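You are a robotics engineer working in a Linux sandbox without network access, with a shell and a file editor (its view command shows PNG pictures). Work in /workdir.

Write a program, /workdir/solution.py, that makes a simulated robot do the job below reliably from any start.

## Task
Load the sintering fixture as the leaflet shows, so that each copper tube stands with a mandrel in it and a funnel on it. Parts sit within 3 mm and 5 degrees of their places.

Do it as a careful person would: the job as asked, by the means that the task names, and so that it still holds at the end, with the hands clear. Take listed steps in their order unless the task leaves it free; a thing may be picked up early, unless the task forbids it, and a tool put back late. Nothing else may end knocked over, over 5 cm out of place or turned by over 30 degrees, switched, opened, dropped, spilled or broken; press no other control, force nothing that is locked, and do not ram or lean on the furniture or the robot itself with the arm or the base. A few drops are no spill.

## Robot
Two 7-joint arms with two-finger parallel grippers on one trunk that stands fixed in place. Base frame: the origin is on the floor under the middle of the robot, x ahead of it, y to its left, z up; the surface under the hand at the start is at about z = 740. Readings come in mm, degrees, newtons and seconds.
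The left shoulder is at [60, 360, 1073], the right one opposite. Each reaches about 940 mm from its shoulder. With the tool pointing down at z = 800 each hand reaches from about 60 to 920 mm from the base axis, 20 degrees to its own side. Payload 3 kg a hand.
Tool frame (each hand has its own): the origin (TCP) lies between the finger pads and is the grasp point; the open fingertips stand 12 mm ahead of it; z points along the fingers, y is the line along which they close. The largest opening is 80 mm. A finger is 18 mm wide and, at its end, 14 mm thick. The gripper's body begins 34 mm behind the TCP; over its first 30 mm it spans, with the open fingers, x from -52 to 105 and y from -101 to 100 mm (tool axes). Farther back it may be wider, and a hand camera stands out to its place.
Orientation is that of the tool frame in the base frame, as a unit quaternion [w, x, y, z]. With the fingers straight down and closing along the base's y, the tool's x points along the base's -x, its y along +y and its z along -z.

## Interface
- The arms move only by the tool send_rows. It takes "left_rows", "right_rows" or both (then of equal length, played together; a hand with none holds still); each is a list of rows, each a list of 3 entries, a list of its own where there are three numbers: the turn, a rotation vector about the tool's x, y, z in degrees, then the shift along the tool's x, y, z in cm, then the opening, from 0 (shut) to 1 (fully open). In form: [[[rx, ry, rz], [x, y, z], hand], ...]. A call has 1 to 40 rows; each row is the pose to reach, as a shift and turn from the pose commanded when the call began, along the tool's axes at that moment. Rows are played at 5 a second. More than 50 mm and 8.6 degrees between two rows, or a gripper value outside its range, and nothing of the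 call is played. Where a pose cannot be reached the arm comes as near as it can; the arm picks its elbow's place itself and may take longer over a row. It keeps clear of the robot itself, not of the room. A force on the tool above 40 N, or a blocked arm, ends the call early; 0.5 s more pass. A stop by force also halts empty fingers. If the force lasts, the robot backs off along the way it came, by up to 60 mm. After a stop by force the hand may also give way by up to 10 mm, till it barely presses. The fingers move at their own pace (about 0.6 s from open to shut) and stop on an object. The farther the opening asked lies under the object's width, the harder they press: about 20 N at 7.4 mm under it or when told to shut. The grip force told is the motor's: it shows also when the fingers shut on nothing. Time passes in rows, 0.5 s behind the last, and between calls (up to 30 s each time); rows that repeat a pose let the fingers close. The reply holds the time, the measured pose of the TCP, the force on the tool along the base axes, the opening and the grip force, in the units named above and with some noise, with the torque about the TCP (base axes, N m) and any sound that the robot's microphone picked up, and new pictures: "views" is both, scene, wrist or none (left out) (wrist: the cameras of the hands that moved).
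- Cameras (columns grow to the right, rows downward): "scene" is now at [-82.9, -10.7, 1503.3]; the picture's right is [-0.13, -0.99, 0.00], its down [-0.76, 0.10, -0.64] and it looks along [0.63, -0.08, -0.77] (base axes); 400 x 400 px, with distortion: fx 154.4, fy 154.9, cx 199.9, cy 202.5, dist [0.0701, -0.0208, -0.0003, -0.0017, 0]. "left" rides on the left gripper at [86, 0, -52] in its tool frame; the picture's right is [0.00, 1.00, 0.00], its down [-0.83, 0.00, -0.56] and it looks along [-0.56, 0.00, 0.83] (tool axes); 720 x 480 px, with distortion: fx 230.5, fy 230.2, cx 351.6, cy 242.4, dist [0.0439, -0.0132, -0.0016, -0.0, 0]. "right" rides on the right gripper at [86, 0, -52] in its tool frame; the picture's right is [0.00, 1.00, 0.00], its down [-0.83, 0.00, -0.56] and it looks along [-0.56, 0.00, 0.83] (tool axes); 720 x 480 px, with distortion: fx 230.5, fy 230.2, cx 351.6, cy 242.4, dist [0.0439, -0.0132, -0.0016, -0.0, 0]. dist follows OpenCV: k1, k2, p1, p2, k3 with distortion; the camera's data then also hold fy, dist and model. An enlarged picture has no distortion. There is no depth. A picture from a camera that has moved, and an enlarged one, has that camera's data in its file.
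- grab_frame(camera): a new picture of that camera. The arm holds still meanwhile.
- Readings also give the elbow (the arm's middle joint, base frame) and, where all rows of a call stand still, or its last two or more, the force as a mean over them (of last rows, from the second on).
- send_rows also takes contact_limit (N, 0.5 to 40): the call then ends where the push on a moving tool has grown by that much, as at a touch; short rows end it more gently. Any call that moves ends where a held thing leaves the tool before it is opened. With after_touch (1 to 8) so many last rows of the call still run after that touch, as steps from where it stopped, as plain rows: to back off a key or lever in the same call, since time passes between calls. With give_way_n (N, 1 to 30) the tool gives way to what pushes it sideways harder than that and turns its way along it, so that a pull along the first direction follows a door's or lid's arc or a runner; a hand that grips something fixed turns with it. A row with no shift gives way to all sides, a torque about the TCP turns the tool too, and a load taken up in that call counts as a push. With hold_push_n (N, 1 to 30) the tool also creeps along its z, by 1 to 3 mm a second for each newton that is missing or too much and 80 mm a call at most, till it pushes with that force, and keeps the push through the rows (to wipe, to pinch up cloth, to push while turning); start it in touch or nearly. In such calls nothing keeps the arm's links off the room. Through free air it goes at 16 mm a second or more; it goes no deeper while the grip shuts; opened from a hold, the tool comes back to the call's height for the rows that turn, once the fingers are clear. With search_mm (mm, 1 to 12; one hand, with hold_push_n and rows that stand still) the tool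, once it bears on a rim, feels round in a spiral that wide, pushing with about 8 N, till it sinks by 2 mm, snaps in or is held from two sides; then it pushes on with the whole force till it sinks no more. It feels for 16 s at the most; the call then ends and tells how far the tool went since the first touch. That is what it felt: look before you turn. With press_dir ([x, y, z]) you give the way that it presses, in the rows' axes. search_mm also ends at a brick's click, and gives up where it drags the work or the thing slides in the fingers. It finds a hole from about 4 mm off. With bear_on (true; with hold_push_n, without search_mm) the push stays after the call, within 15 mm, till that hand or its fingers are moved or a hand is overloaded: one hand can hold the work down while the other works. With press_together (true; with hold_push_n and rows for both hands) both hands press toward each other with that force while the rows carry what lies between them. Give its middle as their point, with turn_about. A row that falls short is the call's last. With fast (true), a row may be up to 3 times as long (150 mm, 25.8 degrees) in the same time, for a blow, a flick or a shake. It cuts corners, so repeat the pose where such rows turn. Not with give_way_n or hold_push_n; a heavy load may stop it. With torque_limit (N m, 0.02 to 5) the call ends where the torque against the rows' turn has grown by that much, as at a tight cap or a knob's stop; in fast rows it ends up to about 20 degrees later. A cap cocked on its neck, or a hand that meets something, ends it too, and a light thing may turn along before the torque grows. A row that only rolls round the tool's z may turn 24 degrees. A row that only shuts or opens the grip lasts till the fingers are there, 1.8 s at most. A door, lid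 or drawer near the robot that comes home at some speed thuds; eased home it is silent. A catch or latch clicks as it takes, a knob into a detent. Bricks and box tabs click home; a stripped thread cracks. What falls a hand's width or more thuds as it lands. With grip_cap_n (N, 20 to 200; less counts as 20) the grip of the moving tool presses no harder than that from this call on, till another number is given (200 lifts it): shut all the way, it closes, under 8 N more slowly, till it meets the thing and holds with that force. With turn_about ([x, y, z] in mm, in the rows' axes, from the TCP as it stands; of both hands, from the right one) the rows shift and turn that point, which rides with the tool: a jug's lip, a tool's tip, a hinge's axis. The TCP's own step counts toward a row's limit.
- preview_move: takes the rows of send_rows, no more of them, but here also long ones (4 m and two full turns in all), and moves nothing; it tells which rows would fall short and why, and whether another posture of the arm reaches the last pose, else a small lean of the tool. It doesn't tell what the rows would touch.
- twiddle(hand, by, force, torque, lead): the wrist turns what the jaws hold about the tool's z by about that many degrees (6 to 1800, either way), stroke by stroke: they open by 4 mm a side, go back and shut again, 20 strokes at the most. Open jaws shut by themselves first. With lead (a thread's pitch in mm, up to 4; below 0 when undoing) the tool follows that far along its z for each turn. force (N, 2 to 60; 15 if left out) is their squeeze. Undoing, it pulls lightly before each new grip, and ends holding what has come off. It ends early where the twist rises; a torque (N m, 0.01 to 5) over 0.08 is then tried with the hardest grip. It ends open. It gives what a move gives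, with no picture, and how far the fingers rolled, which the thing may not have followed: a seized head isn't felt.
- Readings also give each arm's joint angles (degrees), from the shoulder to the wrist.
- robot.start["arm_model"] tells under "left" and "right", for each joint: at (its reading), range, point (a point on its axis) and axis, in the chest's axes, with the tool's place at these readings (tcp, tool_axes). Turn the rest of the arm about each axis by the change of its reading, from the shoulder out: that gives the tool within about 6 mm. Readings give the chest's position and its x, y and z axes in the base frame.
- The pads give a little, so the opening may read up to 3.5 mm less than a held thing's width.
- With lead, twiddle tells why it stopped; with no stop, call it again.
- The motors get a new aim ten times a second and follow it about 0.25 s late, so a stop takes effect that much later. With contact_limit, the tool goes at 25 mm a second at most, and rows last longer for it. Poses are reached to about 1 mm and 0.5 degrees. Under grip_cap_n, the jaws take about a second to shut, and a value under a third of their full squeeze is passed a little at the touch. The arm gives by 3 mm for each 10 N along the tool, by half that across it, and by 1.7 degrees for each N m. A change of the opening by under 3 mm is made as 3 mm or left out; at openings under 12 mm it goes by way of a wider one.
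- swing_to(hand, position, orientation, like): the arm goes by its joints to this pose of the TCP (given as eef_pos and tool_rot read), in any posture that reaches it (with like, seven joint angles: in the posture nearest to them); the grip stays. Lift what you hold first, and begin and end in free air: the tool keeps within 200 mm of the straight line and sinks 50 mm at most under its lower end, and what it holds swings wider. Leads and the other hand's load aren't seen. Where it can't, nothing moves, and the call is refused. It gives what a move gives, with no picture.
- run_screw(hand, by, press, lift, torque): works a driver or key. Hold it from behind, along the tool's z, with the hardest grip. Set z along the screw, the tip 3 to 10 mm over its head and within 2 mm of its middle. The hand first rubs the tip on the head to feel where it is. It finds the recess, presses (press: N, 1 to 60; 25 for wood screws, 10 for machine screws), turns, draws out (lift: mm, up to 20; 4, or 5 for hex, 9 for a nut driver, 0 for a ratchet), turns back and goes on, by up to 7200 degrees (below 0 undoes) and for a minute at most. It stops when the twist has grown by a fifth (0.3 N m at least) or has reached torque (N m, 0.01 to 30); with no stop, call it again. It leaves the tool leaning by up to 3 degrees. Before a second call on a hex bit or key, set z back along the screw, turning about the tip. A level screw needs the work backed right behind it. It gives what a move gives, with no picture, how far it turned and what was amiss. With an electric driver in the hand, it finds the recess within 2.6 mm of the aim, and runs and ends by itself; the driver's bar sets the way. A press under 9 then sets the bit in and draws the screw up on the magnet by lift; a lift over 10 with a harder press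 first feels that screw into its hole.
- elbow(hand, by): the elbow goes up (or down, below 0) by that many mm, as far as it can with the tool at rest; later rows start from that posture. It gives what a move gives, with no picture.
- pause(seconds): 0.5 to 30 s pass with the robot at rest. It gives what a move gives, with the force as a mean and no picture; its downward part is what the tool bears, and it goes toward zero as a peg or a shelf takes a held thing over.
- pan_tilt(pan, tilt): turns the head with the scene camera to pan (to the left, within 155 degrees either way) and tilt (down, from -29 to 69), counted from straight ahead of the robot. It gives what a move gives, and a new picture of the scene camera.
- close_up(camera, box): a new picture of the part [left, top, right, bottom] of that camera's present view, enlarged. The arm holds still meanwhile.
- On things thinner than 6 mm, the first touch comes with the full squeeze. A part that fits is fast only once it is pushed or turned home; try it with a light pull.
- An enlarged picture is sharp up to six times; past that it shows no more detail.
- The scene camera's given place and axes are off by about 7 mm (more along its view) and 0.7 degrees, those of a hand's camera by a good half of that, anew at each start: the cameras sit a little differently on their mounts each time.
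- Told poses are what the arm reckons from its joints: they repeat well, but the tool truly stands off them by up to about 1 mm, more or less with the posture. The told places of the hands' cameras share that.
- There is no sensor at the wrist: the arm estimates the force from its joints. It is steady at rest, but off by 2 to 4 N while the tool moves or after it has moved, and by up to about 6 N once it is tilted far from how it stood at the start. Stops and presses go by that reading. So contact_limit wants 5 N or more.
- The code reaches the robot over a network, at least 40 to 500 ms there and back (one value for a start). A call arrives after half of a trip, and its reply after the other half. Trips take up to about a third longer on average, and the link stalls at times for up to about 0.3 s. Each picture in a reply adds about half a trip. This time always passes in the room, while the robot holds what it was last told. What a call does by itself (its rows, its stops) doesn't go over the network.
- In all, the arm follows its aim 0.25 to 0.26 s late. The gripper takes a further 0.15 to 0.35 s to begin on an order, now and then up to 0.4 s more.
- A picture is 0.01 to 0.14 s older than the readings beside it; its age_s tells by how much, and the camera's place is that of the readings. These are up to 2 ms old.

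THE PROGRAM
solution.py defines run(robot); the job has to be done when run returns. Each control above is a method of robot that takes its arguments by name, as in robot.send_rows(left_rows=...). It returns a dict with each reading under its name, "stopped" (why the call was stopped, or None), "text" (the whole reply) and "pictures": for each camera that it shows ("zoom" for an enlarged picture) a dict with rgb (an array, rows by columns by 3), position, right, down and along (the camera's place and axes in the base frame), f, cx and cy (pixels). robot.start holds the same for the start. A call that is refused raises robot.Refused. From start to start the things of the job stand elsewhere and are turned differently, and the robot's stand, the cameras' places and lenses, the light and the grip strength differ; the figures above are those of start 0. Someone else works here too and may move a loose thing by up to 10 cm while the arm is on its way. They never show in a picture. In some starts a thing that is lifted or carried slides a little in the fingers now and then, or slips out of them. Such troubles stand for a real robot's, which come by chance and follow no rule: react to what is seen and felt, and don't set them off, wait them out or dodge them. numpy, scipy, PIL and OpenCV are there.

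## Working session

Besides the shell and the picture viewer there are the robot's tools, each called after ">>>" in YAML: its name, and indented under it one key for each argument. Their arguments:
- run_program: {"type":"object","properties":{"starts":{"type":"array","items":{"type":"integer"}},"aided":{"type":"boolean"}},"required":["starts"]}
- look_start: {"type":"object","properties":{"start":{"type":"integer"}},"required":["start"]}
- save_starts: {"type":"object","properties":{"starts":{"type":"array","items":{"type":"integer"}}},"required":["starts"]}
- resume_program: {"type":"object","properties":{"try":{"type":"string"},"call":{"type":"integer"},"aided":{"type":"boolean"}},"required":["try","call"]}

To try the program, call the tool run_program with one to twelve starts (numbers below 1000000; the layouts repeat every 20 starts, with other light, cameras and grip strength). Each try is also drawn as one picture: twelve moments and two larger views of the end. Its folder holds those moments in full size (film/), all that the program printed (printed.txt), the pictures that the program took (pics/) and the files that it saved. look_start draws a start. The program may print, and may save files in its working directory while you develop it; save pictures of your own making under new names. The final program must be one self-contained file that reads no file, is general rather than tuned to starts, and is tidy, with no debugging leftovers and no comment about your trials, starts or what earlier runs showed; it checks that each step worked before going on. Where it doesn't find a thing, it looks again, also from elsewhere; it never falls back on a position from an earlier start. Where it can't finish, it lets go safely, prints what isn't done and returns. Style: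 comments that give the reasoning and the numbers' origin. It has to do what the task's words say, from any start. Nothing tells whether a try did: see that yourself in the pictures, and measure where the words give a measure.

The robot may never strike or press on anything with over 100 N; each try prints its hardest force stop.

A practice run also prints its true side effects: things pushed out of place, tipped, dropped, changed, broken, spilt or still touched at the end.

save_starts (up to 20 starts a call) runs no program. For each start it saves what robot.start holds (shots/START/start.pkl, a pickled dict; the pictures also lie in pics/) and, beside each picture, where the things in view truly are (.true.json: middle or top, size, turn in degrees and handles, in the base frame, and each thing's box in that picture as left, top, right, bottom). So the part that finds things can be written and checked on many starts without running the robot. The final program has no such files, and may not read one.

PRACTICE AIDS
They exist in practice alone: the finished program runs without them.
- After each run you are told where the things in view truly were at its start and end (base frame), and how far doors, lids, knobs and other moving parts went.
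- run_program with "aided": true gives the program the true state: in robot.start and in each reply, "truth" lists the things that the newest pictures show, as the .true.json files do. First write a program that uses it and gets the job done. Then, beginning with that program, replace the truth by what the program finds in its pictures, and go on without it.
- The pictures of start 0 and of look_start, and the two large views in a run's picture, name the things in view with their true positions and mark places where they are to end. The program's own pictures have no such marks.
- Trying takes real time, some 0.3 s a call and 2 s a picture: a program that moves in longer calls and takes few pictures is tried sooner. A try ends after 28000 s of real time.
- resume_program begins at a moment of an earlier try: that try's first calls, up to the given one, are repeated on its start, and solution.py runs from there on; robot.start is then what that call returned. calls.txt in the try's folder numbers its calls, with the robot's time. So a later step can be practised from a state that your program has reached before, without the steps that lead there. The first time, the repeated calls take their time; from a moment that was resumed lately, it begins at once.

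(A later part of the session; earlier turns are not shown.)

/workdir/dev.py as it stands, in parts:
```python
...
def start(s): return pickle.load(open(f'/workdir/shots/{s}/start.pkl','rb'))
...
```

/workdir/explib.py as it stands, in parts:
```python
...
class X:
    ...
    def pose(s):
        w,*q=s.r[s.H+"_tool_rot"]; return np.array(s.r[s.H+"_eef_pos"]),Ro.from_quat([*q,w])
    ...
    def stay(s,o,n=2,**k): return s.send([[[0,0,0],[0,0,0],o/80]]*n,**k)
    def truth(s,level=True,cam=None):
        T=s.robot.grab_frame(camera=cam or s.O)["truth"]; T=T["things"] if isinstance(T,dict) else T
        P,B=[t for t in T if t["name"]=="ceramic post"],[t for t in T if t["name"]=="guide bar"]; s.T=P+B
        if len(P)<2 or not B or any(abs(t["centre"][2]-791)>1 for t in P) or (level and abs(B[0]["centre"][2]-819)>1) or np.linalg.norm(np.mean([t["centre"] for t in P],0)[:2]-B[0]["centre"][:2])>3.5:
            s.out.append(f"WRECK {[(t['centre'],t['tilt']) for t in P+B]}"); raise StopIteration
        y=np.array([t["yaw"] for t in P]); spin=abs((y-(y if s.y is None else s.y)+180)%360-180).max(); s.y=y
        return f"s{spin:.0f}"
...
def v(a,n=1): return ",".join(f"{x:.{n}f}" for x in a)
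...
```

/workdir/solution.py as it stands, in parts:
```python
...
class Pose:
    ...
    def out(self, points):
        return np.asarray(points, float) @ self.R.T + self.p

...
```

```bash
cd /workdir && cat src/f_job.py
```

```text
# ------------------------------------------------------------------ the job

class Slipped(Exception):
    """The part has left the fingers."""


class Bench:
    """What is known of the table, and how to learn it from views."""

    # From the clamped base to just short of the table's near edge, of its ends, and of the
    # cartons at its back.
    FRONT, SIDES, BACK = 260, 615, 235

    def __init__(self):
        self.base, self.leaflet = Thing(BASE), Thing(LEAFLET)
        self.stands = {kind: Thing(kind.stand) for kind in (TUBES, MANDRELS, POSTS)}
        self.parts = []      # those that rest at known places
        self.lost_at = None  # where something has just gone missing
        self.doubted = []    # places where a closer look found nothing

    def things(self, *without):
        return [t for t in (self.base, self.leaflet, *self.stands.values(), *self.parts) if t.pose and t not in without]

    def others(self, *without):
        return Group([(t.shape, t.pose) for t in self.things(*without)])

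    def clouds(self, *without):
        """Surface points of each known thing."""
        clamps = [self.base.pose.out(CLAMP.skin + [x, 0, 0]) for x in (-128, 128)]
        return [t.skin for t in self.things(*without)] + clamps

    def cloud(self, *without):
        """All of them together. The cartons count as a wall."""
        wall = grid([self.base.pose.p[0] + self.BACK], spaced(-700, 700, 15), TABLE + spaced(0, 120, 15))
        return np.vstack([*self.clouds(*without), wall])

    def vacant(self, point, *without):
        """Whether a point is over the table and in no known thing."""
        dx, dy, _ = point - self.base.pose.p
        on_table = -self.FRONT < dx < self.BACK and abs(dy) < self.SIDES
        return on_table and not self.others(*without).hides(point + 3 * UP, point[None])[0]

    def loose(self, kind):
        return [p for p in self.parts if p.kind is kind and p.seat is None]

    def waiting(self, kind):
        return [p for p in self.loose(kind) if p.hole]

    def seated(self):
        return [p for p in self.parts if p.seat is not None]

    def empty_seats(self, kind):
        return [x for x in kind.xs if not any(p.kind is kind and p.seat == x for p in self.parts)]

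    def missing(self, kind):
        return len(self.empty_seats(kind)) - len(self.loose(kind))

    def seat_pose(self, kind, x, base=None):
        return (base or self.base.pose) @ Pose((x, 0, kind.rest))

    def fixture(self):
        return Group([(BASE, Pose())] + [(p.shape, Pose((p.seat, 0, p.kind.rest))) for p in self.seated()])

    def filled_stand(self, kind):
        return Group([(kind.stand, Pose())] + [(p.shape, p.hole) for p in self.waiting(kind)])

    def place_stand(self, kind, pose):
        self.stands[kind].pose = pose
        for part in self.waiting(kind):
            if pose:
                part.pose = pose @ part.hole
            else:
                self.forget(part)

    def forget(self, part):
        self.parts.remove(part)
        self.lost_at = middle(part.shape, part.pose)

    def doubt(self, part):
        self.forget(part)
        self.doubted.append(self.lost_at)

    def free_spots(self, part, step):
        """Empty places on the table before the base; first the roomiest that is handy for both arms."""
        cloud = self.cloud(part)[::3, :2]
        shifts = grid(np.arange(45 - self.FRONT, -90, step), np.arange(-440, 440, step), [0])
        spots = [self.base.pose.moved(shift) for shift in shifts if self.base.pose.p[0] + shift[0] > 400]
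        outline = grid([-1, -0.5, 0, 0.5, 1], [0], [0]) * (100 if part.kind is BARS else part.shape.height / 3)
        spaces = [np.linalg.norm(spot.out(outline)[:, None, :2] - cloud, axis=-1).min() for spot in spots]
        handy = [520, 0.4 * part.pose.p[1], TABLE]
        merits = [min(space, 115) - 0.08 * length(spot.p - handy) for spot, space in zip(spots, spaces)]
        return [spots[k] for k in np.argsort(merits)[::-1] if spaces[k] >= min(70, max(spaces))]

    # The limits below lie between the supports of true fits, 0.4 to 0.9 by how near the
    # view is, and the 0.1 to 0.25 that an outline gets from clutter by chance.

    def find_stand(self, kind, plan):
        """Finds a kind's stand and which of its holes are filled. Two stands look alike, so
        it has to hold what is expected, but for one part that may have fallen."""
        stand, best = self.stands[kind], 0.45
        members = stand, *self.waiting(kind)
        among, expected = self.others(*members), self.missing(kind) + len(self.waiting(kind))
        guesses = [g for g in plan.rectangles(kind.stand.size, steel, 8) if self.vacant(g.p + 15 * UP, *members)]
        for guess in guesses[:5] + [stand.pose] * bool(stand.pose):
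            views = best_views(plan.views, guess)
            found = fit_resting(views, kind.stand, guess, 8, 8, 5, among)
            around = Group(among.members + [(kind.stand, found.pose)])
            signs = np.array([kind.stands_at(views, found.pose @ hole, around) for hole in kind.holes])
            filled = list(itertools.compress(kind.holes, signs > 0.3))
            log("  stand?", kind.name, found.pose.p, found.support, signs * 100)  #DEV
            if found.support > 0.3 and len(filled) >= expected - 1 and found.support + signs.mean() > best:
                best, stand.pose = found.support + signs.mean(), found.pose
                self.parts = [p for p in self.parts if p not in self.waiting(kind)]
                self.parts += [Part(kind, found.pose @ hole, hole) for hole in filled]
        log("stand", kind.name, best, stand.pose and stand.pose.p, len(self.waiting(kind)))  #DEV

    def find_loose(self, kind, plan, fallen):
        """Finds parts that are in no stand: in a seat, if one has fallen, or on the table."""
        for x in self.empty_seats(kind) if fallen else []:
            seat = self.seat_pose(kind, x)
            if self.missing(kind) > 0 and kind.stands_at(best_views(plan.views, seat), seat, self.others()) > 0.45:
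                self.parts.append(Part(kind, seat, seat=x))
        if self.missing(kind) <= 0:
            return
        options, among = [], self.others()
        if fallen:  # a pale rod shows faintly, so all that is known is left out of the search
            x, y, _ = self.base.pose.p
            plan = Plan(plan.views, (x - self.FRONT, y - self.SIDES), (x + self.BACK, y + self.SIDES), self.clouds())
        for guess in [g for g in kind.guesses(plan, fallen) if self.vacant(middle(kind.shape, g))]:
            views = best_views(plan.views, guess)
            found = fit_resting(views, kind.shape, guess, 10, 8, 5 if kind is not FUNNELS else 25, among)
            doubts = sum(length(place - middle(kind.shape, found.pose)) < 25 for place in self.doubted)
            options.append((kind.evidence(views, found, among) - 0.15 * doubts, found.pose))
            log("  loose?", kind.name, middle(kind.shape, found.pose), found.pose.tilt, course(kind.shape, found.pose), found.support, options[-1][0], tag=(views[0], found))  #DEV
        for evidence, pose in sorted(options, key=lambda option: -option[0]):
            sure = evidence > (0.45 if kind.colour is colourless else 0.25)
            if sure and self.missing(kind) > 0 and self.vacant(middle(kind.shape, pose)):
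                self.parts.append(Part(kind, pose))
                log("found", kind.name, middle(kind.shape, pose), pose.tilt, evidence)  #DEV

    def find(self, views, fallen):
        """Looks in wide views for whatever isn't known."""
        plan = Plan(views)
        if not self.leaflet.pose:
            found = find_leaflet(views, self.base.pose)
            log("leaflet", found.pose.p, found.pose.yaw, found.support)  #DEV
            self.leaflet.pose = found.pose if found.support > 0.4 else None
        for kind in (TUBES, MANDRELS, POSTS, BARS, FUNNELS):
            if kind.stand and self.missing(kind) > 0:
                self.find_stand(kind, plan)
            if self.missing(kind) > 0:
                self.find_loose(kind, plan, fallen)

    def complete(self):
        return bool(self.leaflet.pose) and all(self.missing(kind) <= 0 for kind in KIT)

    def unchanged(self, view):
        """Forgets the loose things that a wide view shows to be gone; tells if there are none."""

        def gone(shape, pose, *members):
            found = fit([view], shape, pose, (0,) * 6, (2, 2, 0.5, 0, 0, 1), among=self.others(*members))
            if found.seen > 0.6 and view.scale(pose.p) > 0.6: log("  still?", pose.p, found.seen, view.scale(pose.p), found.support)  #DEV
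            return found.seen > 0.6 and view.scale(pose.p) > 0.6 and found.support < 0.25

        for kind, stand in self.stands.items():
            if self.waiting(kind) and gone(self.filled_stand(kind), stand.pose, stand, *self.waiting(kind)):
                self.place_stand(kind, None)
        for part in self.loose(BARS) + self.loose(FUNNELS):
            if gone(part.shape, part.pose, part):
                self.forget(part)
        return self.lost_at is None


class Job(Bench):
    TOUCH = 7.0   # over the 2 to 4 N by which a moving arm misjudges its force
    HIGH = 930.0  # here the fingertips pass 35 mm over the mandrels, the tallest parts

    def __init__(self, robot):
        super().__init__()
        self.arms = [Arm(robot, "left"), Arm(robot, "right")]
        self.busy = None  # the arm that is over the table; the other is parked

    # ---- moving

    def park(self, arm):
        """The fingers open wide, out of the camera's sight."""
        if arm.stance is not arm.rest:
            with contextlib.suppress(FellShort):
                arm.go(arm.stance.level(max(arm.stance.p[2], 1040)), arm.ready)
            arm.opening = 80
            arm.swing(arm.rest)

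    def use(self, arm):
        self.busy = arm
        self.park(self.other(arm))
        if arm.stance is arm.rest:
            arm.swing(arm.ready)

    def other(self, arm):
        return self.arms[arm is self.arms[0]]

    def room(self, arm, stances, cloud):
        """The least clearance of the hand and its load along a path; little if it is hard to reach."""
        least = np.inf
        for start, end in zip(stances, stances[1:]):
            angle = abs(end.heading - start.heading) + abs(end.pitch - start.pitch)
            for share in spaced(0, 1, 1 / (1 + length(end.p - start.p) / 20 + angle / 10)):
                stance = start.towards(end, share)
                close, ease = near(cloud, stance.p, 260), max(5, 80 - 50 * arm.strain(stance))
                least = min(least, clearance(stance, max(arm.gap, arm.opening), close), ease)
                if arm.part:
                    skin, load = arm.part.shape.skin, stance @ arm.part.grip
                    box = np.array([[skin.min(0), skin.max(0)]])
                    for sag in (0, 15):  # a load can slide down in the fingers unnoticed
                        least = min(least, distance(box, load.into(close + sag * UP)))
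        return least

    def travel(self, arm, goal, again=True):
        """Up, across and down; no higher than leaves 20 mm all round."""
        if arm.wound or not again:
            arm.swing(arm.ready)
        start, cloud, paths = arm.stance, self.cloud(), []
        lowest = max(start.p[2], goal.p[2])
        for z, detour in grid(np.arange(lowest, max(lowest + 1, 1110), 12), [0, 130]):
            path = [start.level(z), start.towards(goal, 0.5).level(z).moved([-detour, 0, 0]), goal.level(z)]
            if not detour or z > lowest + 70:
                paths.append((self.room(arm, path, cloud[cloud[:, 2] > z - 220]), path))
                if paths[-1][0] > 20:
                    break
        path = max(paths, key=lambda option: option[0])[1]
        try:
            if not self.move(arm, *path, goal, pace=35 if arm.part else 45):
                raise GiveUp("something unseen is in the hand's way")
        except FellShort:
            if not again:
                raise
            self.travel(arm, goal, again=False)

    def move(self, arm, *stances, **how):
        arrived = arm.go(*stances, **how)
        if arm.part and not arm.holds():
            raise Slipped
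        return arrived

    def look_over(self, point, height, swing, box=None):
        """A view down on a place, or from as near it as a hand can come."""
        cloud, options = near(self.cloud(), point, 600), []
        for arm, back, up in itertools.product(self.arms, (0, 60, 120, 200, 300), (0, 60)):
            reach = unit((point - arm.shoulder) * [1, 1, 0])
            stance = Stance([*(point - back * reach)[:2], height + up], bearing(reach) + swing)
            cost = effort(arm, stance, 80, cloud, 0) + (back + up) / 100 + (arm is not self.busy)
            options.append((cost, arm, stance))
        cost, arm, stance = min(options, key=lambda option: option[0])
        if cost < np.inf:
            self.use(arm)
            self.travel(arm, stance)
        return self.busy.look(box, most=3)

    # ---- finding things

    def find_base(self):
        """Finds the base in a wide view of each hand, and calibrates both cameras on it."""
        for x, y, z in ((470, 230, 1090), (400, 190, 1110), (500, 280, 1060)):
            for arm in self.arms:
                arm.go(arm.stance.level(max(z, arm.stance.p[2])), Stance([x, y * arm.side - 25, z], 0))
            views = [arm.look() for arm in self.arms]
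            for view in views:
                view.arm.table_tone = table_tone(view)
            guesses = [pose for view in views for pose in Plan([view]).rectangles(BASE.size, black, 5)]
            fits = [[fit_resting([view], BASE, pose, 15, 15, 4) for view in views] for pose in guesses]
            found = max(max(fits, key=lambda pair: sum(f.support for f in pair)), key=lambda f: f.support)
            log("base", found.pose.p, found.support, sorted(round(sum(f.support for f in p), 2) for p in fits)[::-1][:5])  #DEV
            if found.support < 0.5:
                continue
            poses = [self.calibrate(arm, found.pose, views) for arm in self.arms]
            if all(poses):
                # Each arm is off by a mm or so in its own way; both are brought to one base.
                centre = np.mean([pose.p for pose in poses], axis=0)
                yaw = 90 + np.mean([wrap(pose.yaw - 90, 180) for pose in poses])
                self.base.pose = upright([*centre[:2], TABLE], yaw)
                for arm, pose in zip(self.arms, poses):
                    arm.bias = self.base.pose.p - pose.p
                    arm.shift_world(arm.bias)
                    log("cal", arm.name, (MOUNT.inverse() @ arm.mount).p, arm.bias, self.base.pose.p, self.base.pose.yaw)  #DEV
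                return views
        raise GiveUp("the fixture's base wasn't found")

    def calibrate(self, arm, base, wide):
        """Views the base under six turns of the tool, from above all parts and well short
        of the leaflet. Some wide views are added to `wide` on the way."""
< truncated lines 292-375 >
...ance.p - held_at[0]) - way.stance.p
            shift[2] *= way.stance.p[2] > TABLE + 20  # down there the table sets the height
            return Stance(way.stance.p + shift, way.stance.heading + swing, way.stance.pitch)

        log("pick", part.kind.name, arm.name, way.cost, way.stance.p, way.stance.heading, way.stance.pitch, way.opening)  #DEV
        self.use(arm)
        arm.opening = way.opening
        above = part.skin[:, 2].max() + 45
        self.travel(arm, way.stance.level(max(above, self.HIGH)))
        wide = arm.look()
        if not self.unchanged(wide):
            return False
        arm.go(way.stance.level(above))
        if not self.sight(arm, part, wide) or stance().apart(way.stance) > 8:
            return False  # not where the plan had it: plan again
        arm.go(stance().level(above - 25))
        if any(arm.go(stance(), pace=4, touch=self.TOUCH) for _ in range(2)) and self.steady(arm, part):
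            if length(stance().p - arm.tool.p) > 1.5:
                arm.go(stance(), pace=2.5, touch=self.TOUCH)
            off = inject_grip(arm, part)  #DEV
            arm.grip(0)
            arm.part, part.grip = part, squared(arm.tool.inverse() @ part.pose)
            part.grip = off(part.grip)  #DEV
            log("  grip", arm.gap, part.grip.p, arm.force)  #DEV
            if -3.6 < arm.gap - way.width < 2:  # the pads give, so the gap reads up to 3.5 mm less
                self.parts.remove(part)
                self.move(arm, arm.stance.moved(45 * UP), pace=12)  # slowly out of the 24 mm deep hole
                return True
        arm.failed.append(way.stance)
        self.release(arm, way.opening, above)
        return False

    def release(self, arm, opening, height):
        arm.part = None
        arm.grip(opening)
        with contextlib.suppress(FellShort):  # the next travel gets the arm out of that
            arm.go(arm.stance.level(max(height, arm.stance.p[2])), pace=20)

    # ---- placing

    def sight_base(self, own, side, among):
        """The base's pose as the working arm sees it from here, or None; and the other
        hand's view, shifted by the mm or two that it needs to agree."""
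        seen = fit(own, self.fixture(), self.base.pose, (0,) * 6, (1, 1, 0.3, 0, 0, 0.15), among=among)
        afar = fit([side], self.fixture(), seen.pose, (0, 5, 5, 0, 0, 0), (0.5, 3, 3, 0, 0, 0),
                   side.camera @ Pose(R=turn([0, -90, 0])), among)
        log("  seat", seen.pose.p - self.base.pose.p, seen.support, afar.pose.p - seen.pose.p, afar.support, tag=(own[-1], seen))  #DEV
        if afar.support > 0.3:
            side = side.as_from(side.told.moved(seen.pose.p - afar.pose.p))
        return seen.pose if seen.support > 0.3 else None, side

    def sight_seat(self, views, kind, x, base, among):
        """A mandrel or a funnel has to meet the top of its tube, which has a mm of play."""
        seat = self.seat_pose(kind, x, base)
        if kind in (MANDRELS, FUNNELS):
            tube = self.seat_pose(TUBES, x, base)
            others = self.others(*(p for p in self.seated() if p.kind is TUBES and p.seat == x))
            others.members += among.members
            found = fit(views, TUBE, tube, (0,) * 6, (0.2, 0.2, 0.2, 0.5, 0.5, 0), among=others)
            lean = found.pose.out(TUBE.height * UP) - tube.out(TUBE.height * UP)
            log("  tube top", lean, found.support, tag=(views[1], found))  #DEV
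            if found.support > 0.4:
                seat = seat.moved(0.7 * lean * [1, 1, 0])
        return seat

    def lower(self, arm, stance, drop):
        """Lowers the load till it touches, and tells how far short of the stance that was.
        The arm stops a quarter of a second late, so it creeps. A stop anywhere but on the
        rim, `drop` above, may be a chamfer or the arm's own error: then it goes on once more."""
        self.move(arm, stance.moved((drop + 36) * UP), stance.moved((drop + 7) * UP))
        short = np.inf
        for _ in range(3):
            self.move(arm, stance.moved(-7 * UP), pace=2.5, touch=self.TOUCH)
            before, short = short, arm.tool.p[2] - stance.p[2]
            log("  down", short, arm.tool.p - stance.p, arm.force)  #DEV
            if short < 2.5 or abs(short - drop) < 2 or before - short < 1.5:
                break
        return short

    def put(self, arm, goal, x, swing):
        """Brings the load to rest in its seat at `x`, or else on the table; tells whether
        it is there. `swing` is how far it may have turned in the fingers."""
        part, kind = arm.part, arm.part.kind
        drop = 0 if x is None else kind.entry - kind.rest
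        cost, stance = best_placing(arm, part, part.grip, goal, self.cloud(), arm.stance.heading)
        log(" put", x, cost, stance.heading, stance.pitch)  #DEV
        if cost == np.inf:
            return False
        # Two looks, both higher than a load can slide. The bar hides the fixture from the
        # camera, so that is looked at from beside it.
        hover, own = stance.moved([-65 if kind is BARS and drop else 0, 0, drop]), []
        for height in (61, 36):
            self.travel(arm, hover.moved(height * UP))
            load = (arm.tool @ part.grip).out(part.shape.skin)
            box = np.vstack([load, load - 25 * UP, goal.out(grid([-55, 55], [-35, 35], [drop]))])
            own.append(arm.look(box))
        side = self.other(arm).look(box)
        hand = (Hand(arm.gap), own[-1].tool)
        carried = Group([hand] + [(part.shape, view.tool @ part.grip) for view in own])
        base, side = self.sight_base(own, side, carried)
        grip, found = fit_held(own, side, part.shape, part.grip, swing, Group([hand]))
        if found.support > 0.4 and (base or x is None):
            part.grip = grip
            if x is not None:
                goal = self.sight_seat([*own, side], kind, x, base, carried)
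            stance = placing_stance(part, grip, goal, stance.heading)
            # Under 8 mm short it is well into its hole, and slides the rest by itself.
            if -5 < self.lower(arm, stance, drop) < 8:
                return True
            self.move(arm, stance.at(arm.stance.p).level(stance.p[2] + drop + 30), pace=8)
        arm.failed.append(stance)
        return False

    def check(self, part):
        """Looks whether a part sits in its seat, if in doubt from more sides. One that is
        stuck too high counts as loose again; one that isn't there as lost."""
        views, among = [], self.others(part)
        for swing in (None, -35, 35):
            views.append(self.busy.look(part.skin, most=3) if swing is None
                         else self.look_over(part.pose.p - [50, 0, 0], self.HIGH, swing, part.skin))
            found = fit(views, part.shape, part.pose, (2, 2, 12, 0, 0, 0), (1, 1, 6, 0.8, 0.8, 0.5), among=among)
            there = part.kind.evidence(views, found, among) > 0.4
            log("  check", found.pose.p - part.pose.p, found.pose.tilt, found.support, part.kind.evidence(views, found, among), tag=(views[-1], found))  #DEV
            off = length(middle(part.shape, found.pose) - middle(part.shape, part.pose))
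            if there and off < 3 and found.pose.tilt < 5:  # the task's own limits
                return
        part.seat = None
        if there:
            part.pose = found.pose
        else:
            self.forget(part)

    # ---- the steps

    def carry(self, way, goal, x=None):
        """One go at bringing a part to its seat at `x`, or to a place on the table. If it
        won't go in, it is put back where it came from, to be gripped afresh."""
        arm, part, kind = way.arm, way.part, way.part.kind
        try:
            if not self.pick(way):
                return
            inject_drop(self, arm, part, goal)  #DEV
            if any(self.put(arm, goal, x, swing) for swing in (8, 20, 35, 35)):
                part = Part(kind, goal, seat=x)
            else:
                back = placing_stance(part, part.grip, part.pose, way.stance.heading)
                self.travel(arm, back.moved(55 * UP))
                self.lower(arm, back, 25)
        except Slipped:
            place = (arm.tool @ part.grip).p
            log("SLIPPED", arm.tool.p, arm.tool.p - way.stance.p, arm.gap, [l for l in arm.said.split("\n") if "sound" in l or "heard" in l or "thud" in l])  #DEV
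            if x is None or length((place - goal.p)[:2]) > 5:
                self.release(arm, kind.opening, self.HIGH)
                self.lost_at = place
                return
            part = Part(kind, goal, seat=x)
        self.parts.append(part)
        self.release(arm, kind.opening, part.skin[:, 2].max() + 40)
        if part.seat is not None:
            self.check(part)

    def shifting(self, part):
        """The cheapest (way, goal) that brings a part to a free spot, standing if it can stand
        there. Else it is laid where, and pointing so, that a hand can then stand it up."""
        kind, cloud, fallen = part.kind, self.cloud(part), part.pose.tilt > 20
        spots = self.free_spots(part, 55 if fallen else 20)
        options = [(best_way(self.arms, part, spot, cloud), spot) for spot in spots[:8 if fallen else 1]]
        best = min(options, key=lambda option: option[0])
        if not fallen or (best[0].part and kind is FUNNELS):
            return best
        laid = [Part(kind, part.shape.lying(spot.p, pointing)) for spot in spots for pointing in range(0, 360, 45)]
        ends = spots[:4] if kind is FUNNELS else [self.seat_pose(kind, x) for x in self.empty_seats(kind)]
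        options = [(np.inf, Way(), None)]
        for arm in self.arms:
            ways = [next(grips(arm, there, -42)) for there in laid]
            ways.sort(key=lambda w: effort(arm, w.stance, w.opening, near(cloud, w.stance.p, 330), kind.rise))
            for there in (way.part for way in ways[:5]):
                way = best_way(self.arms, part, there.pose, cloud)
                then = min(20, *(best_way([arm], there, end, cloud).cost for end in ends))  # at worst it is laid anew
                options.append((way.cost + then, way, there.pose))
        return min(options, key=lambda option: option[0])[1:]

    def shift(self, part, limit=np.inf):
        """Moves a part that is hard to get at, if that costs less than the limit."""
        way, goal = self.shifting(part)
        log("shift", part.kind.name, way.cost, limit, goal and goal.p, goal and goal.tilt)  #DEV
        if way.cost < limit:
            self.carry(way, goal)
        return way.cost < limit

    def clear_the_way(self, kind):
        """The bar or a funnel may stand so near the base that the hand couldn't get at it
        once the fixture has grown. Such a part is moved first."""
        seat = self.seat_pose(kind, 0)
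        grown = [self.seat_pose(k, x).out(k.shape.skin) for k in KIT[:KIT.index(kind)] for x in k.xs]
        for _ in range(len(kind.xs) + 3):
            if self.lost_at is not None:
                self.survey()
            close = [part for part in self.loose(kind) if length(part.pose.p - self.base.pose.p) < 230]
            later = [best_way(self.arms, p, seat, np.vstack([self.cloud(p), *grown])).cost for p in close]
            if not any(cost > 3 and self.shift(part, cost - 1) for part, cost in zip(close, later)):
                return

    def install(self, kind):
        """Fills the seats of one kind, the most awkward seat first, each with the handiest
        part, or with the part that is stuck in it. A fallen part needs a leaning hand and so
        the most room: it comes before the others, and gets the easiest seat."""
        for _ in range(len(kind.xs) + 12):
            if not self.empty_seats(kind):
                return
            if self.lost_at is not None or not self.loose(kind):
                self.survey()
            if self.empty_seats(kind) and not self.loose(kind):
                raise GiveUp(f"no further {kind.name} is to be found in reach")
            fallen, ways = [p for p in self.loose(kind) if p.pose.tilt > 20], []
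            for x in self.empty_seats(kind):
                seat = self.seat_pose(kind, x)
                stuck = [p for p in self.loose(kind) if length((p.pose.p - seat.p)[:2]) < 8]
                way = min(best_way(self.arms, p, seat, self.cloud(p)) for p in stuck or fallen or self.loose(kind))
                ways += [(way, seat, x)] * bool(way.part)
            if ways:
                self.carry(*(min if fallen else max)(ways, key=lambda option: option[0]))
            elif not any(self.shift(p) for p in fallen or self.loose(kind) if not p.hole):
                # What no hand can get at may have been misread, so it is searched for afresh.
                for part in fallen or self.loose(kind):
                    self.doubt(part)
        if self.empty_seats(kind):
            raise GiveUp(f"a {kind.name} won't go into its place")

    def inspect(self):
        """A last look at the funnels. They ride on everything else, so they would show it
        if anything had been knocked since it was checked."""
        funnels = [part for part in self.seated() if part.kind is FUNNELS]
        self.busy.opening = 80
        box = np.vstack([part.skin for part in funnels])
        view = self.look_over(self.base.pose.p - [110, 0, 0], self.HIGH + 20, 0, box)
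        for part in funnels:
            log("  last", FUNNELS.stands_at([view], part.pose, self.others(part)))  #DEV
            if FUNNELS.stands_at([view], part.pose, self.others(part)) < 0.4:
                self.check(part)

    def work(self):
        self.find(self.find_base(), fallen=False)
        self.survey(fallen=False)
        if not all(thing.pose for thing in (self.leaflet, *self.stands.values())):
            raise GiveUp("the leaflet or a stand wasn't found, so the hands can't go down safely")
        for kind in (BARS, FUNNELS):
            self.clear_the_way(kind)
        for kind in KIT:
            self.install(kind)
        self.inspect()
        self.install(FUNNELS)

    def withdraw(self, arm):
        """Sets down what the hand still holds, on whatever is under it, and parks it."""
        if arm.part:
            with contextlib.suppress(FellShort):
                arm.go(arm.stance.level(TABLE + 15), pace=4, touch=self.TOUCH)
            self.release(arm, arm.part.kind.opening, self.HIGH)
        self.park(arm)


def run(robot):
    job = Job(robot)
    try:
        job.work()
        print("The fixture is loaded.")
    except (GiveUp, robot.Refused) as reason:
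        undone = [f"{len(job.empty_seats(kind))} x {kind.name}" for kind in KIT if job.empty_seats(kind)]
        print(f"Not finished: {reason}. Not put in: {', '.join(undone) or 'nothing'}.")
    for arm in job.arms:
        try:
            job.withdraw(arm)
        except (GiveUp, robot.Refused) as reason:
            print(f"The {arm.name} arm isn't parked: {reason}.")
```

```bash
cd /workdir && sed -n 290,378p src/f_job.py; cat src/d_arm.py
```

```text
        """Views the base under six turns of the tool, from above all parts and well short
        of the leaflet. Some wide views are added to `wide` on the way."""
        corners = base.out(grid([-130, 130], [-45, 45], [0, 30]))
        self.use(arm)
        reach = (base.p - arm.shoulder) * [1, 1, 0]
        point = base.p - unit(reach) * max(100, length(reach) - 640)
        views = []
        for yaw, pitch, z in ((15, 0, 1070), (0, 20, 960), (55, 0, 960), (0, -22, 960), (-75, 0, 960), (-20, 0, 1030)):
            arm.go(Stance([*point[:2], z], bearing(reach) + yaw * arm.side, pitch))
            views.append(arm.look(corners))
            if yaw not in (0, 15):
                wide.append(arm.look())
        arm.go(Stance([480, 330 * arm.side - 25, 1090], 0))
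        wide.append(arm.look())
        return calibrate(arm, views, base)

    def survey(self, fallen=True):
        """Searches for what is missing: close round the place where it was lost, then more
        widely, then over the whole table from above the leaflet's height."""
        rounds = [(grid([470, 700], [-380, -20, 340], [TABLE]), 1060),
                  (grid([420, 620], [-450, -200, 120, 350], [TABLE]), 1060)]
        if self.lost_at is not None:
            short = self.lost_at - [70, 0, 0]  # the camera looks ahead of the hand
            rounds = [(short + 70 * circle(3), self.HIGH), (short + 190 * circle(4), self.HIGH + 60)] + rounds
        self.lost_at = None
        for places, height in rounds:
            if not self.complete():
                places = sorted(places, key=lambda place: place[1])
                self.find([self.look_over(place, height, 25 * (k % 3 - 1)) for k, place in enumerate(places)], fallen)

    # ---- picking

    def sight(self, arm, part, wide):
        """Measures a part from just above it; forgets its place if it isn't there. Of a part
        that lies, the near view may miss an end, so a wide view from higher up counts too."""
        kind = part.kind
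        if part.hole:
            members = self.stands[kind], *self.waiting(kind)
            view = arm.look(np.vstack([thing.skin for thing in members]))
            found = fit_resting([view], self.filled_stand(kind), members[0].pose, 12, 12, 5, self.others(*members))
            log("  stand", found.pose.p - members[0].pose.p, found.support, tag=(view, found))  #DEV
            self.place_stand(kind, found.pose if found.support > 0.4 else None)
            if part in self.parts:  # in its hole it may lean a little
                among, spread = self.others(part), (0.4, 0.4, 0.3, 1, 1, 0)
                found = fit([view], part.shape, part.pose, (0, 0, 0, 1.5, 1.5, 0), spread, among=among)
                log("  sight", found.pose.out(kind.hold * UP) - part.pose.out(kind.hold * UP), kind.evidence([view], found, self.others(part)), tag=(view, found))  #DEV
                part.pose = found.pose
                if kind.evidence([view], found, among) < 0.3:
                    self.forget(part)
        else:
            views, among = [arm.look(part.skin, most=2.5)] + [wide] * lies(part.pose), self.others(part)
            found = fit_resting(views, part.shape, part.pose, 15, 15, 6, among)
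            if kind in (POSTS, TUBES, FUNNELS):  # which end is which shows best from near
                other = fit_resting(views, part.shape, part.shape.end_for_end(part.pose), 15, 15, 6, among)
                found = other if other.merit > found.merit + 0.015 else found
            log("  sight", found.pose.p - part.pose.p, found.pose.tilt, found.support, kind.evidence(views, found, among), tag=(views[0], Fit(found.pose, found.traces[:1])))  #DEV
            if kind.evidence(views, found, among) > 0.4:
                part.pose = found.pose
            else:
                self.doubt(part)
        return part in self.parts

    def steady(self, arm, part):
        """Measures the part between the open fingers. From here only its width tells how
        far off a rod in its hole is, and badly; that is kept from the look from above."""
        view, among = arm.look(part.skin), self.others(part)
        if part.hole:
            found = fit([view], part.shape, part.pose, (0, 3, 1.5, 0, 0, 0), (0.3, 2, 1, 1, 0, 0),
                        upright(part.pose.p, arm.stance.heading), among)
        else:
            found = fit_resting([view], part.shape, part.pose, 4, 4, 2, among)
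        log("  steady", found.pose.p - part.pose.p, found.pose.tilt, found.support, tag=(view, found))  #DEV
        if found.support > 0.35:
            part.pose = found.pose
        return found.support > 0.35

    def pick(self, way):
        """Takes hold of the part and draws it up; tells whether it has it."""
        arm, part, planned = way.arm, way.part, way.part.pose

        def stance():
            """The planned stance, carried along with what the looks have found since."""
            pointing = course(part.shape, planned)
            swing = 0 if pointing is None else wrap(course(part.shape, part.pose) - pointing)
            held_at = [pose.out(part.kind.hold * UP) for pose in (planned, part.pose)]
            shift = held_at[1] + turn([0, 0, swing]) @ (way.stance.p - held_at[0]) - way.stance.p
            shift[2] *= way.stance.p[2] > TABLE + 20  # down there the table sets the height
            return Stance(way.stance.p + shift, way.stance.heading + swing, way.stance.pitch)


# ------------------------------------------------------------------ the arms

class GiveUp(Exception):
    """The job can't go on."""


class FellShort(GiveUp):
    """A joint has come to its end on the way to a pose."""


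class Stance(Pose):
    """A tool pose with the fingers closing level. At yaw 0 and pitch 0 they point down
    and the camera is on the robot's side; pitch leans the gripper over to the camera's
    side. Yaw isn't wrapped, so that moves turn the wrist the way its range allows."""

    def __init__(self, p, yaw, pitch=0.0):
        super().__init__(p, turn([0, 0, yaw]) @ turn([0, 180 - pitch, 0]))
        self.heading, self.pitch = float(yaw), float(pitch)

    def at(self, p):
        return Stance(p, self.heading, self.pitch)

    def moved(self, shift):
        return self.at(self.p + shift)

    def level(self, z):
        return self.at([*self.p[:2], z])

    def towards(self, other, share):
        return Stance(self.p + share * (other.p - self.p), self.heading + share * (other.heading - self.heading),
                      self.pitch + share * (other.pitch - self.pitch))


class Arm:
    """One arm with its gripper and camera. Its world is that of its camera's told places,
    which agree with each other best; the TCP's readings lie a mm or two off them."""

    def __init__(self, robot, name):
        self.robot, self.name = robot, name
        self.side = 1 if name == "left" else -1
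        self.shoulder = np.array([60.0, 360.0 * self.side, 1073.0])
        self.mount, self.bias, self.table_tone = MOUNT, np.zeros(3), np.zeros(3)
        self.part = None  # what it holds
        self.failed = []  # stances in which a pick or a placing came to nothing
        self.lens = robot.start["pictures"][name]
        self.aim = told_camera(self.lens) @ MOUNT.inverse()  # the commanded pose
        self.offset = self.aim.p - robot.start[name + "_eef_pos"]
        self.first_posture = list(robot.start[name + "_joint angles"])
        self.note(robot.start)
        self.opening = min(self.gap, 80.0)
        # At rest it is clear of the other arm's work, with its camera on the fixture.
        self.rest = Stance([340, 500 * self.side, 1090], -55 * self.side, 30)
        self.ready = Stance([610, 320 * self.side, 1070], 0)
        yaw = self.unwrapped(bearing(self.aim.R[:, 1]) - 90, self.aim.p)
        self.stance = Stance(self.aim.p, yaw, np.degrees(np.arctan2(-self.aim.R[2, 0], -self.aim.R[2, 2])))

    def note(self, reply):
        w, *xyz = reply[self.name + "_tool_rot"]
        self.tool = Pose(reply[self.name + "_eef_pos"] + self.offset, Rotation.from_quat([*xyz, w]).as_matrix())
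        self.force = np.array(reply[self.name + "_wrist_force"])
        self.gap, self.squeeze = reply[self.name + "_finger_gap"], reply[self.name + "_finger_force"]
        self.wound = abs(reply[self.name + "_joint angles"][0]) > 90  # its shoulder has turned over
        if "crash" in str(reply.get("heard")):
            raise GiveUp("something was heard to break")

    def unwrapped(self, yaw, p):
        """The last joint's range (-209 to 119) is lopsided by 45 degrees about the
        direction in which the arm reaches."""
        middle = bearing(p - self.shoulder) - 45 * self.side
        return middle + wrap(yaw - middle)

    def posture(self, stance):
        """With the elbow up: how far the wrist is from the shoulder, and the angles of its
        three joints. By the arm model the upper arm is 327 mm long and the forearm 393, its
        roll axis dips 12 degrees, and the wrist lies 207 mm up the tool's axis and 88 aside."""
        fingers, forearm = stance.R[:, 2], unit(stance.p - self.shoulder)
        for _ in range(4):
            aside = unit(forearm - (forearm @ fingers) * fingers)
            reach = stance.p - 207 * fingers - 88 * aside - self.shoulder
            span, hinge = length(reach), unit(np.cross(UP, reach))
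            dip = np.degrees(np.arccos(min((span ** 2 + 393 ** 2 - 327 ** 2) / (2 * 393 * span), 1))) + 12
            forearm = turn(dip * hinge) @ unit(reach)
        bend = np.cross(forearm, fingers)
        roll = stance.heading - bearing(reach)
        roll += wrap(bearing(aside @ stance.R * [-1, -1, 0]) - roll)
        return span, bearing([bend @ hinge, fingers @ hinge]), bearing([forearm @ fingers, length(bend)]), roll

    def strain(self, stance):
        """Under 0 where the pose is comfortably in reach, over 1 where it isn't reached.
        A straight wrist is avoided: passing through it, the arm winds itself up."""
        span, twist, bend, roll = self.posture(stance)
        return max((span - 660) / 45, (260 - span) / 60, (abs(twist) - 70) / 40, (35 - bend) / 25,
                   (abs(roll + 45 * self.side) - 125) / 27)

    def play(self, poses, **options):
        rows = [[turn_of(self.aim.R.T @ pose.R).tolist(), (self.aim.into(pose.p) / 10).tolist(), self.opening / 80]
                for pose in poses]
        reply = self.robot.send_rows(**{self.name + "_rows": rows}, **options)
        self.note(reply)
        if reply["stopped"] and "contact" not in str(options): log("STOP", self.name, self.tool.p, reply["stopped"][:150])  #DEV
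        self.said = reply["text"]  #DEV
        return reply["stopped"]

    def go(self, *stances, pace=45.0, touch=None):
        """Moves through the stances on straight lines, `pace` mm a row, and tells whether
        it arrived. With `touch` it goes gently and stops at that force.

        Each call lands with a fresh error of about 0.4 mm and 0.2 degrees, so rows are
        reckoned from the commanded pose; chasing the reading would add two such errors."""
        path, last = [], self.stance.at(self.aim.p)
        askew = turn_of(last.R.T @ self.aim.R)
        for stance in stances:
            angle = np.hypot(stance.heading - last.heading, stance.pitch - last.pitch) + length(askew)
            count = int(np.ceil(max(length(stance.p - last.p) / pace, angle / 8.0, 1e-6)))
            for share in np.arange(1, count + 1) / count:
                step = last.towards(stance, share)
                path.append((step, step @ Pose(R=turn((1 - share) * askew))))
            last, askew = stance, np.zeros(3)
        path.append(path[-1])  # a row at rest, so that a picture taken next is sharp and true
        for first in range(0, len(path), 40):
            leg = path[first:first + 40]
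            if self.play([pose for _, pose in leg], **({"contact_limit": touch} if touch else {})):
                # The command is now the measured pose; after a touch it stays on the line.
                self.stance, last = min([(self.stance, self.aim)] + leg, key=lambda row: row[1].apart(self.tool))
                along, shift = unit(leg[-1][1].p - self.aim.p), self.tool.p - last.p
                self.aim = Pose(last.p + (along * (shift @ along) if touch else shift), self.tool.R)
                self.stance = self.stance.at(self.aim.p)
                return False
            self.stance, self.aim = leg[-1]
        # The reckoned command is drawn to the readings: slowly within their scatter, at
        # once beyond it.
        error, twist = self.tool.p - self.aim.p, turn_of(self.aim.R.T @ self.tool.R)
        self.aim = Pose(self.aim.p + error * (0.2 + 0.8 * ramp(length(error), 1, 3)),
                        self.aim.R @ turn(twist * (0.15 + 0.85 * ramp(length(twist), 0.4, 1.2))))
        if length(error) > 4: log("DRIFT", self.name, error, twist)  #DEV
        if length(error) > 12 or length(twist) > 5:
            raise FellShort("an arm can't reach a pose")
        return True

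    def swing(self, stance):
        """Rises, and goes by its joints to a stance, in the posture that it had at the start.
        That undoes a wound-up joint, and passes the upright upper arm, where a straight
        move may turn the shoulder over."""
        self.play([self.aim.moved(rise * UP) for rise in spaced(0, max(self.ready.p[2] - self.aim.p[2], 1), 25)])
        x, y, z, w = Rotation.from_matrix(stance.R).as_quat()
        self.note(self.robot.swing_to(hand=self.name, position=(stance.p - self.offset).tolist(),
                                      orientation=[w, x, y, z], like=self.first_posture))
        self.stance, self.aim = stance, self.tool
        log("  swing", self.name, self.tool.p - stance.p)  #DEV

    def grip(self, opening):
        self.opening = float(np.clip(opening, 0, 80))
        self.play([self.aim] * 2)
        return self.gap

    def holds(self):
        """Whether the fingers press on something; a post that slides is caught by its pin."""
        return self.gap > 3 and self.squeeze > 5

    def look(self, points=None, most=4.0):
        """A picture: the whole frame, or enlarged (`most` times at most) round the points."""
        if points is None:
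            picture = self.robot.grab_frame(camera=self.name)["pictures"][self.name]
        else:
            frame = np.array(self.lens["rgb"].shape[1::-1], float)
            uv = np.clip(pixels(self.lens, (self.tool @ self.mount).into(points)), 0, frame)
            size = frame * min(1, max(1 / most, *(1.15 * np.ptp(uv, axis=0) / frame)))
            corner = np.clip((uv.min(0) + uv.max(0) - size) / 2, 0, frame - size)
            box = [int(v) for v in (*corner, *(corner + size))]
            picture = self.robot.close_up(camera=self.name, box=box)["pictures"]["zoom"]
        view = View(picture, self)
        self.shift_world(0.3 * (view.tool.p - self.tool.p))
        return view

    def shift_world(self, by):
        self.offset, self.aim, self.tool = self.offset + by, self.aim.moved(by), self.tool.moved(by)
```

```bash
cd /workdir && ls runs | tail -8; sed -n 92,106p runs/048_start66/calls.txt | cut -c1-400; grep -n -B14 -A6 "Not finished" runs/048_start66/printed.txt | cut -c1-260; cat src/a_geometry.py | sed -n 150,309p
```

```text
047_start60
047_start62
048_start63
048_start64
048_start65
048_start66
048_start68
048_start69
92 162.8 s send_rows
93 164.6 s send_rows
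94 168.2 s send_rows
95 168.5 s close_up
96 170.4 s send_rows
97 170.7 s close_up
98 171.1 s close_up
99 173.6 s send_rows
100 177.0 s send_rows
101 178.6 s send_rows
102 183.0 s send_rows
103 184.7 s send_rows
104 188.0 s swing_to
1:Not finished: something was heard to break. Not put in: 3 x tube, 3 x mandrel, 3 x funnel.
            points += [foot + self.CHAMFER * (out + UP), foot[facing]]
            tangents += [np.cross(UP, out), np.cross(UP, out[facing])]
        points = np.vstack(points)
        return points, np.vstack(tangents), np.ones(len(points))

    def hides(self, eye, points):
        return pierced(self.box + [[0.6], [-0.6]], eye, points)


class Turned:
    """A solid of revolution; the profile (z, radius) runs up its outside."""

    def __init__(self, profile, bore=0.0, mouth=0.0):
        """`bore` and `mouth` are the radii of the openings in its underside and its top."""
        self.outside = np.array(profile, float)
        self.height, self.radius = self.outside[-1, 0], self.outside[:, 1].max()
        self.thickest = self.outside[self.outside[:, 1] == self.radius, 0]  # where that stretch begins and ends
        underside = [(1, bore), (0, bore)] if bore else [(0, 0)]
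        top = [(self.height, mouth), (self.height - 1, mouth)] if mouth else [(self.height, 0)]
        self.profile = np.vstack([underside, self.outside, top])
        self.skin = np.vstack([self.radius_at(z) * circle(int(self.radius) + 5) + z * UP
                               for z in spaced(0, self.height, 5)])

    def radius_at(self, z):
        return np.interp(z, *self.outside.T, left=0, right=0)

    def contains(self, points):
        return np.hypot(points[..., 0], points[..., 1]) < self.radius_at(points[..., 2]) - 0.25

    def outline(self, eye):
        """Only its ends and steps tell how far the part is along its axis, so the edges
        near them weigh five times as much as the middle of a long flank."""
        far, towards = max(np.hypot(eye[0], eye[1]), 1e-6), np.arctan2(eye[1], eye[0])
        steps = np.diff(self.profile, axis=0)
        normals = unit(np.c_[-steps[:, 1], steps[:, 0]])
        rows = []
        # Flanks: the two lines on each cone along which the sight grazes it.
        for (z0, r0), (dz, dr) in zip(self.profile, steps):
            cosine = (r0 + dr / dz * (eye[2] - z0)) / far if dz > 2 else 1
            if abs(cosine) < 1:
                up = spaced(0.7, dz - 0.7, 2)[:, None]
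                weights = 0.4 + 1.6 * np.exp(-(np.minimum(up, dz - up) / 10) ** 2)
                for angle in towards + np.arccos(cosine) * np.array([-1, 1]):
                    out = np.array([np.cos(angle), np.sin(angle), 0])
                    run = dr / dz * out + UP
                    rows.append(np.hstack([r0 * out + z0 * UP + up * run, 0 * up + unit(run), weights]))
        # Rims: where a face in sight meets one out of sight, or makes a sharp corner.
        # A rim seen edge-on would count twice on one line, so its weight is halved; from
        # over 200 mm away it is only a few pixels across, and counts ever less.
        for k in range(1, len(steps)):
            z, r = self.profile[k]
            out = circle(int(24 + 2 * r))
            facing = [n[0] * (eye[2] - z) + n[1] * (out @ eye - r) > 0 for n in normals[k - 1:k + 1]]
            sharp = normals[k - 1] @ normals[k] < 0.6
            keep = (facing[0] != facing[1]) | (sharp & facing[0] & facing[1])
            weight = min(2, 0.8 + r / 4) * (min(1, 0.5 + abs(eye[2] - z) / far) if keep.all() else 1)
            weight *= min(1, 200 / length(eye - z * UP)) ** 2
            rows.append(np.c_[r * out + z * UP, np.cross(UP, out), np.full(len(out), weight)][keep])
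        rows = np.vstack(rows)
        sight = rows[:, None, :3] + unit(eye - rows[:, :3])[:, None] * np.arange(1.5, 70, 1.5)[:, None]
        rows = rows[~self.contains(sight).any(1)]
        return rows[:, :3], rows[:, 3:6], rows[:, 6]

    def hides(self, eye, points):
        """Each line of sight is tried where it passes nearest to the axis."""
        rays = unit(eye - points) + 1e-9
        nearest = -(points * rays)[:, :2].sum(1) / (rays[:, :2] ** 2).sum(1)
        ends = np.sort(([0.1, self.height - 0.1] - points[:, 2:]) / rays[:, 2:], axis=1)
        along = np.maximum(np.clip(nearest, *ends.T)[:, None] + [-8, -3, 0, 3, 8], 0)
        return self.contains(points[:, None] + rays[:, None] * along[..., None]).any(1)

    def lying(self, point, pointing):
        """Its pose at rest on its side, the middle over the point and the top pointing
        that way. It tilts to where its middle comes lowest."""
        z, r = self.outside.T
        tilts = np.radians(np.arange(-12, 12.5, 0.5))
        heights = (np.outer(np.cos(tilts), r) - np.outer(np.sin(tilts), z - self.height / 2)).max(1)
        R = turn([0, 0, pointing]) @ turn([0, 90 - np.degrees(tilts[heights.argmin()]), 0])
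        return Pose(point + heights.min() * UP - R[:, 2] * self.height / 2, R)

    def end_for_end(self, pose):
        """Its pose at rest in the same place, the other way round."""
        if lies(pose):
            return pose.nudged(np.array([0, 0, 0, 0, 0, 180]), upright(middle(self, pose)))
        return pose @ Pose(self.height * UP, turn([180, 0, 0]))


class Group:
    """Shapes that stand together, each as (shape, pose)."""

    def __init__(self, members):
        self.members = members

    def outline(self, eye):
        rows = []
        for k, (shape, pose) in enumerate(self.members):
            points, tangents, weights = shape.outline(pose.into(eye))
            row = np.c_[pose.out(points), tangents @ pose.R.T, weights]
            rows.append(row[~Group(self.members[:k] + self.members[k + 1:]).hides(eye, row[:, :3])])
        rows = np.vstack(rows)
        return rows[:, :3], rows[:, 3:6], rows[:, 6]

    def hides(self, eye, points):
        hidden = np.zeros(len(points), bool)
        for shape, pose in self.members:
            hidden |= shape.hides(pose.into(eye), pose.into(points))
        return hidden


class Leaflet:
    """An A3 sheet that stands on its long edge and leans back along y by 28 degrees."""

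    WIDTH, SLOPE = 420, 298
    PLANE = Pose(R=turn([90 - 28, 0, 0]))

    def __init__(self):
        # The skin is a little larger and 3 mm nearer, for the error in finding it.
        self.skin = self.points(grid(spaced(-220, 220, 10), spaced(0, self.SLOPE + 10, 10))) - [0, 3, 0]

    def points(self, uv):
        return uv @ self.PLANE.R[:, :2].T

    def outline(self, eye):
        sides = grid([-self.WIDTH / 2, self.WIDTH / 2], spaced(5, self.SLOPE - 5, 5))
        top = grid(spaced(5 - self.WIDTH / 2, self.WIDTH / 2 - 5, 5), [self.SLOPE])
        tangents = np.vstack([0 * sides + [0, 1], 0 * top + [1, 0]])
        return self.points(np.vstack([sides, top])), self.points(tangents), np.ones(len(tangents))

    def hides(self, eye, points):
        box = np.array([(-self.WIDTH / 2, 0, -2), (self.WIDTH / 2, self.SLOPE, -1)])
        return pierced(box, self.PLANE.into(eye), self.PLANE.into(points))


def middle(shape, pose):
    return pose.out(shape.height / 2 * UP)


def lies(pose):
    return 20 < pose.tilt < 160


def course(shape, pose):
    """Which way a thing points on the table; None for a round one that stands."""
    if isinstance(shape, Turned):
        return bearing(pose.R[:, 2]) if lies(pose) else None
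    return pose.yaw


# Sizes of the kit, measured from enlarged side and top views of each piece.
POST_X, TUBE_X = (-95.0, 95.0), (-48.0, 0.0, 48.0)
BASE = Block((236, 70, 28), [(x, 5.15) for x in POST_X] + [(x, 6.2) for x in TUBE_X])
BAR = Block((220, 36, 12), [(x, 4.6) for x in POST_X] + [(x, 6.7) for x in TUBE_X])
CLAMP = Block((26, 22, 40))
SHORT_STAND, LONG_STAND = Block((88, 56, 30)), Block((132, 56, 30))
POST = Turned([(0, 4), (1, 5), (18, 5), (18, 9), (63, 9), (63, 4), (77, 4), (81, 2)])
TUBE = Turned([(0, 4.2), (8, 6), (110, 6)], mouth=4.8)
MANDREL = Turned([(0, 1.9), (4, 3.5), (131, 3.5), (135, 1.9)])
FUNNEL = Turned([(0, 12), (34, 12), (40.5, 17), (50, 17)], bore=7, mouth=14.5)
LEAFLET = Leaflet()
ALONE = Group([])
```

```bash
cd /workdir && cat > exp11.py <<'EOF'
def run(robot):
    x=X(robot); p0,R0=x.pose(); print("start", v(p0), v(x.f), x.gap, robot.start[x.H+"_finger_force"])
    print(robot.start["text"][:900])
    try:
        x.truth(); print([(t['name'],t['centre'],t['yaw'],t['tilt']) for t in x.T])
        x.stay(50); x.out.append(v(x.f)); x.stay(50,3); x.out.append(x.truth())
    except StopIteration: pass
    print(" ".join(x.out))
EOF
cat explib.py exp11.py > solution.py; grep -n "BARS = \|class Kind" -A6 src/*.py | head -60; ls runs/048_start66; cat t27.py
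```

```text
src/e_plan.py:4:class Kind:
src/e_plan.py-5-    """One kind of part. It is gripped `hold` above its underside, where it is `width` wide.
src/e_plan.py-6-    Its seats lie at `xs` along the base; going down, its underside meets the fixture at
src/e_plan.py-7-    the height `entry` and comes to rest at `rest`. Some kinds wait in a stand, in holes
src/e_plan.py-8-    44 mm apart whose floor is `floor` above the table."""
src/e_plan.py-9-
src/e_plan.py-10-    def __init__(self, name, shape, colour, width, hold, xs, entry, rest, stand=None, floor=0):
calls.txt
film
film.png
log.txt
pics
printed.txt
rec.pkl
solution.py
import glob,pickle,numpy as np,re
for f in sorted(glob.glob('runs/*/rec.pkl')):
    run=f.split('/')[1]
    if run<'011': continue
    try: st,calls,_=pickle.load(open(f,'rb'))
    except Exception as e: continue
    for i,(name,k,r) in enumerate(calls,1):
        if name!='send_rows' or i<2: continue
        h='left' if 'left_rows' in k else 'right'; pr=calls[i-2][2]
        if h+'_finger_gap' in pr and 34.5<pr[h+'_finger_gap']<37 and pr[h+'_finger_force']>5 and r[h+'_finger_force']<2 and 815<pr[h+'_eef_pos'][2]<840:
            w,x,y,z=pr[h+'_tool_rot']
            from scipy.spatial.transform import Rotation as Ro
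            R=Ro.from_quat([x,y,z,w]).as_matrix()
            heard=[(j,l) for j,c in enumerate(calls,1) for l in c[2].get('text','').split('\n') if 'crash' in l]
            print(run,i,h[0],pr[h+'_finger_force'],pr[h+'_eef_pos'],'head %.1f roll %.2f'%(np.degrees(np.arctan2(R[1,1],R[0,1]))-90,np.degrees(np.arcsin(R[2,1]))),'dF',np.round(np.array(pr[h+'_wrist_force'])-r[h+'_wrist_force'],0),heard[:1]); break
```

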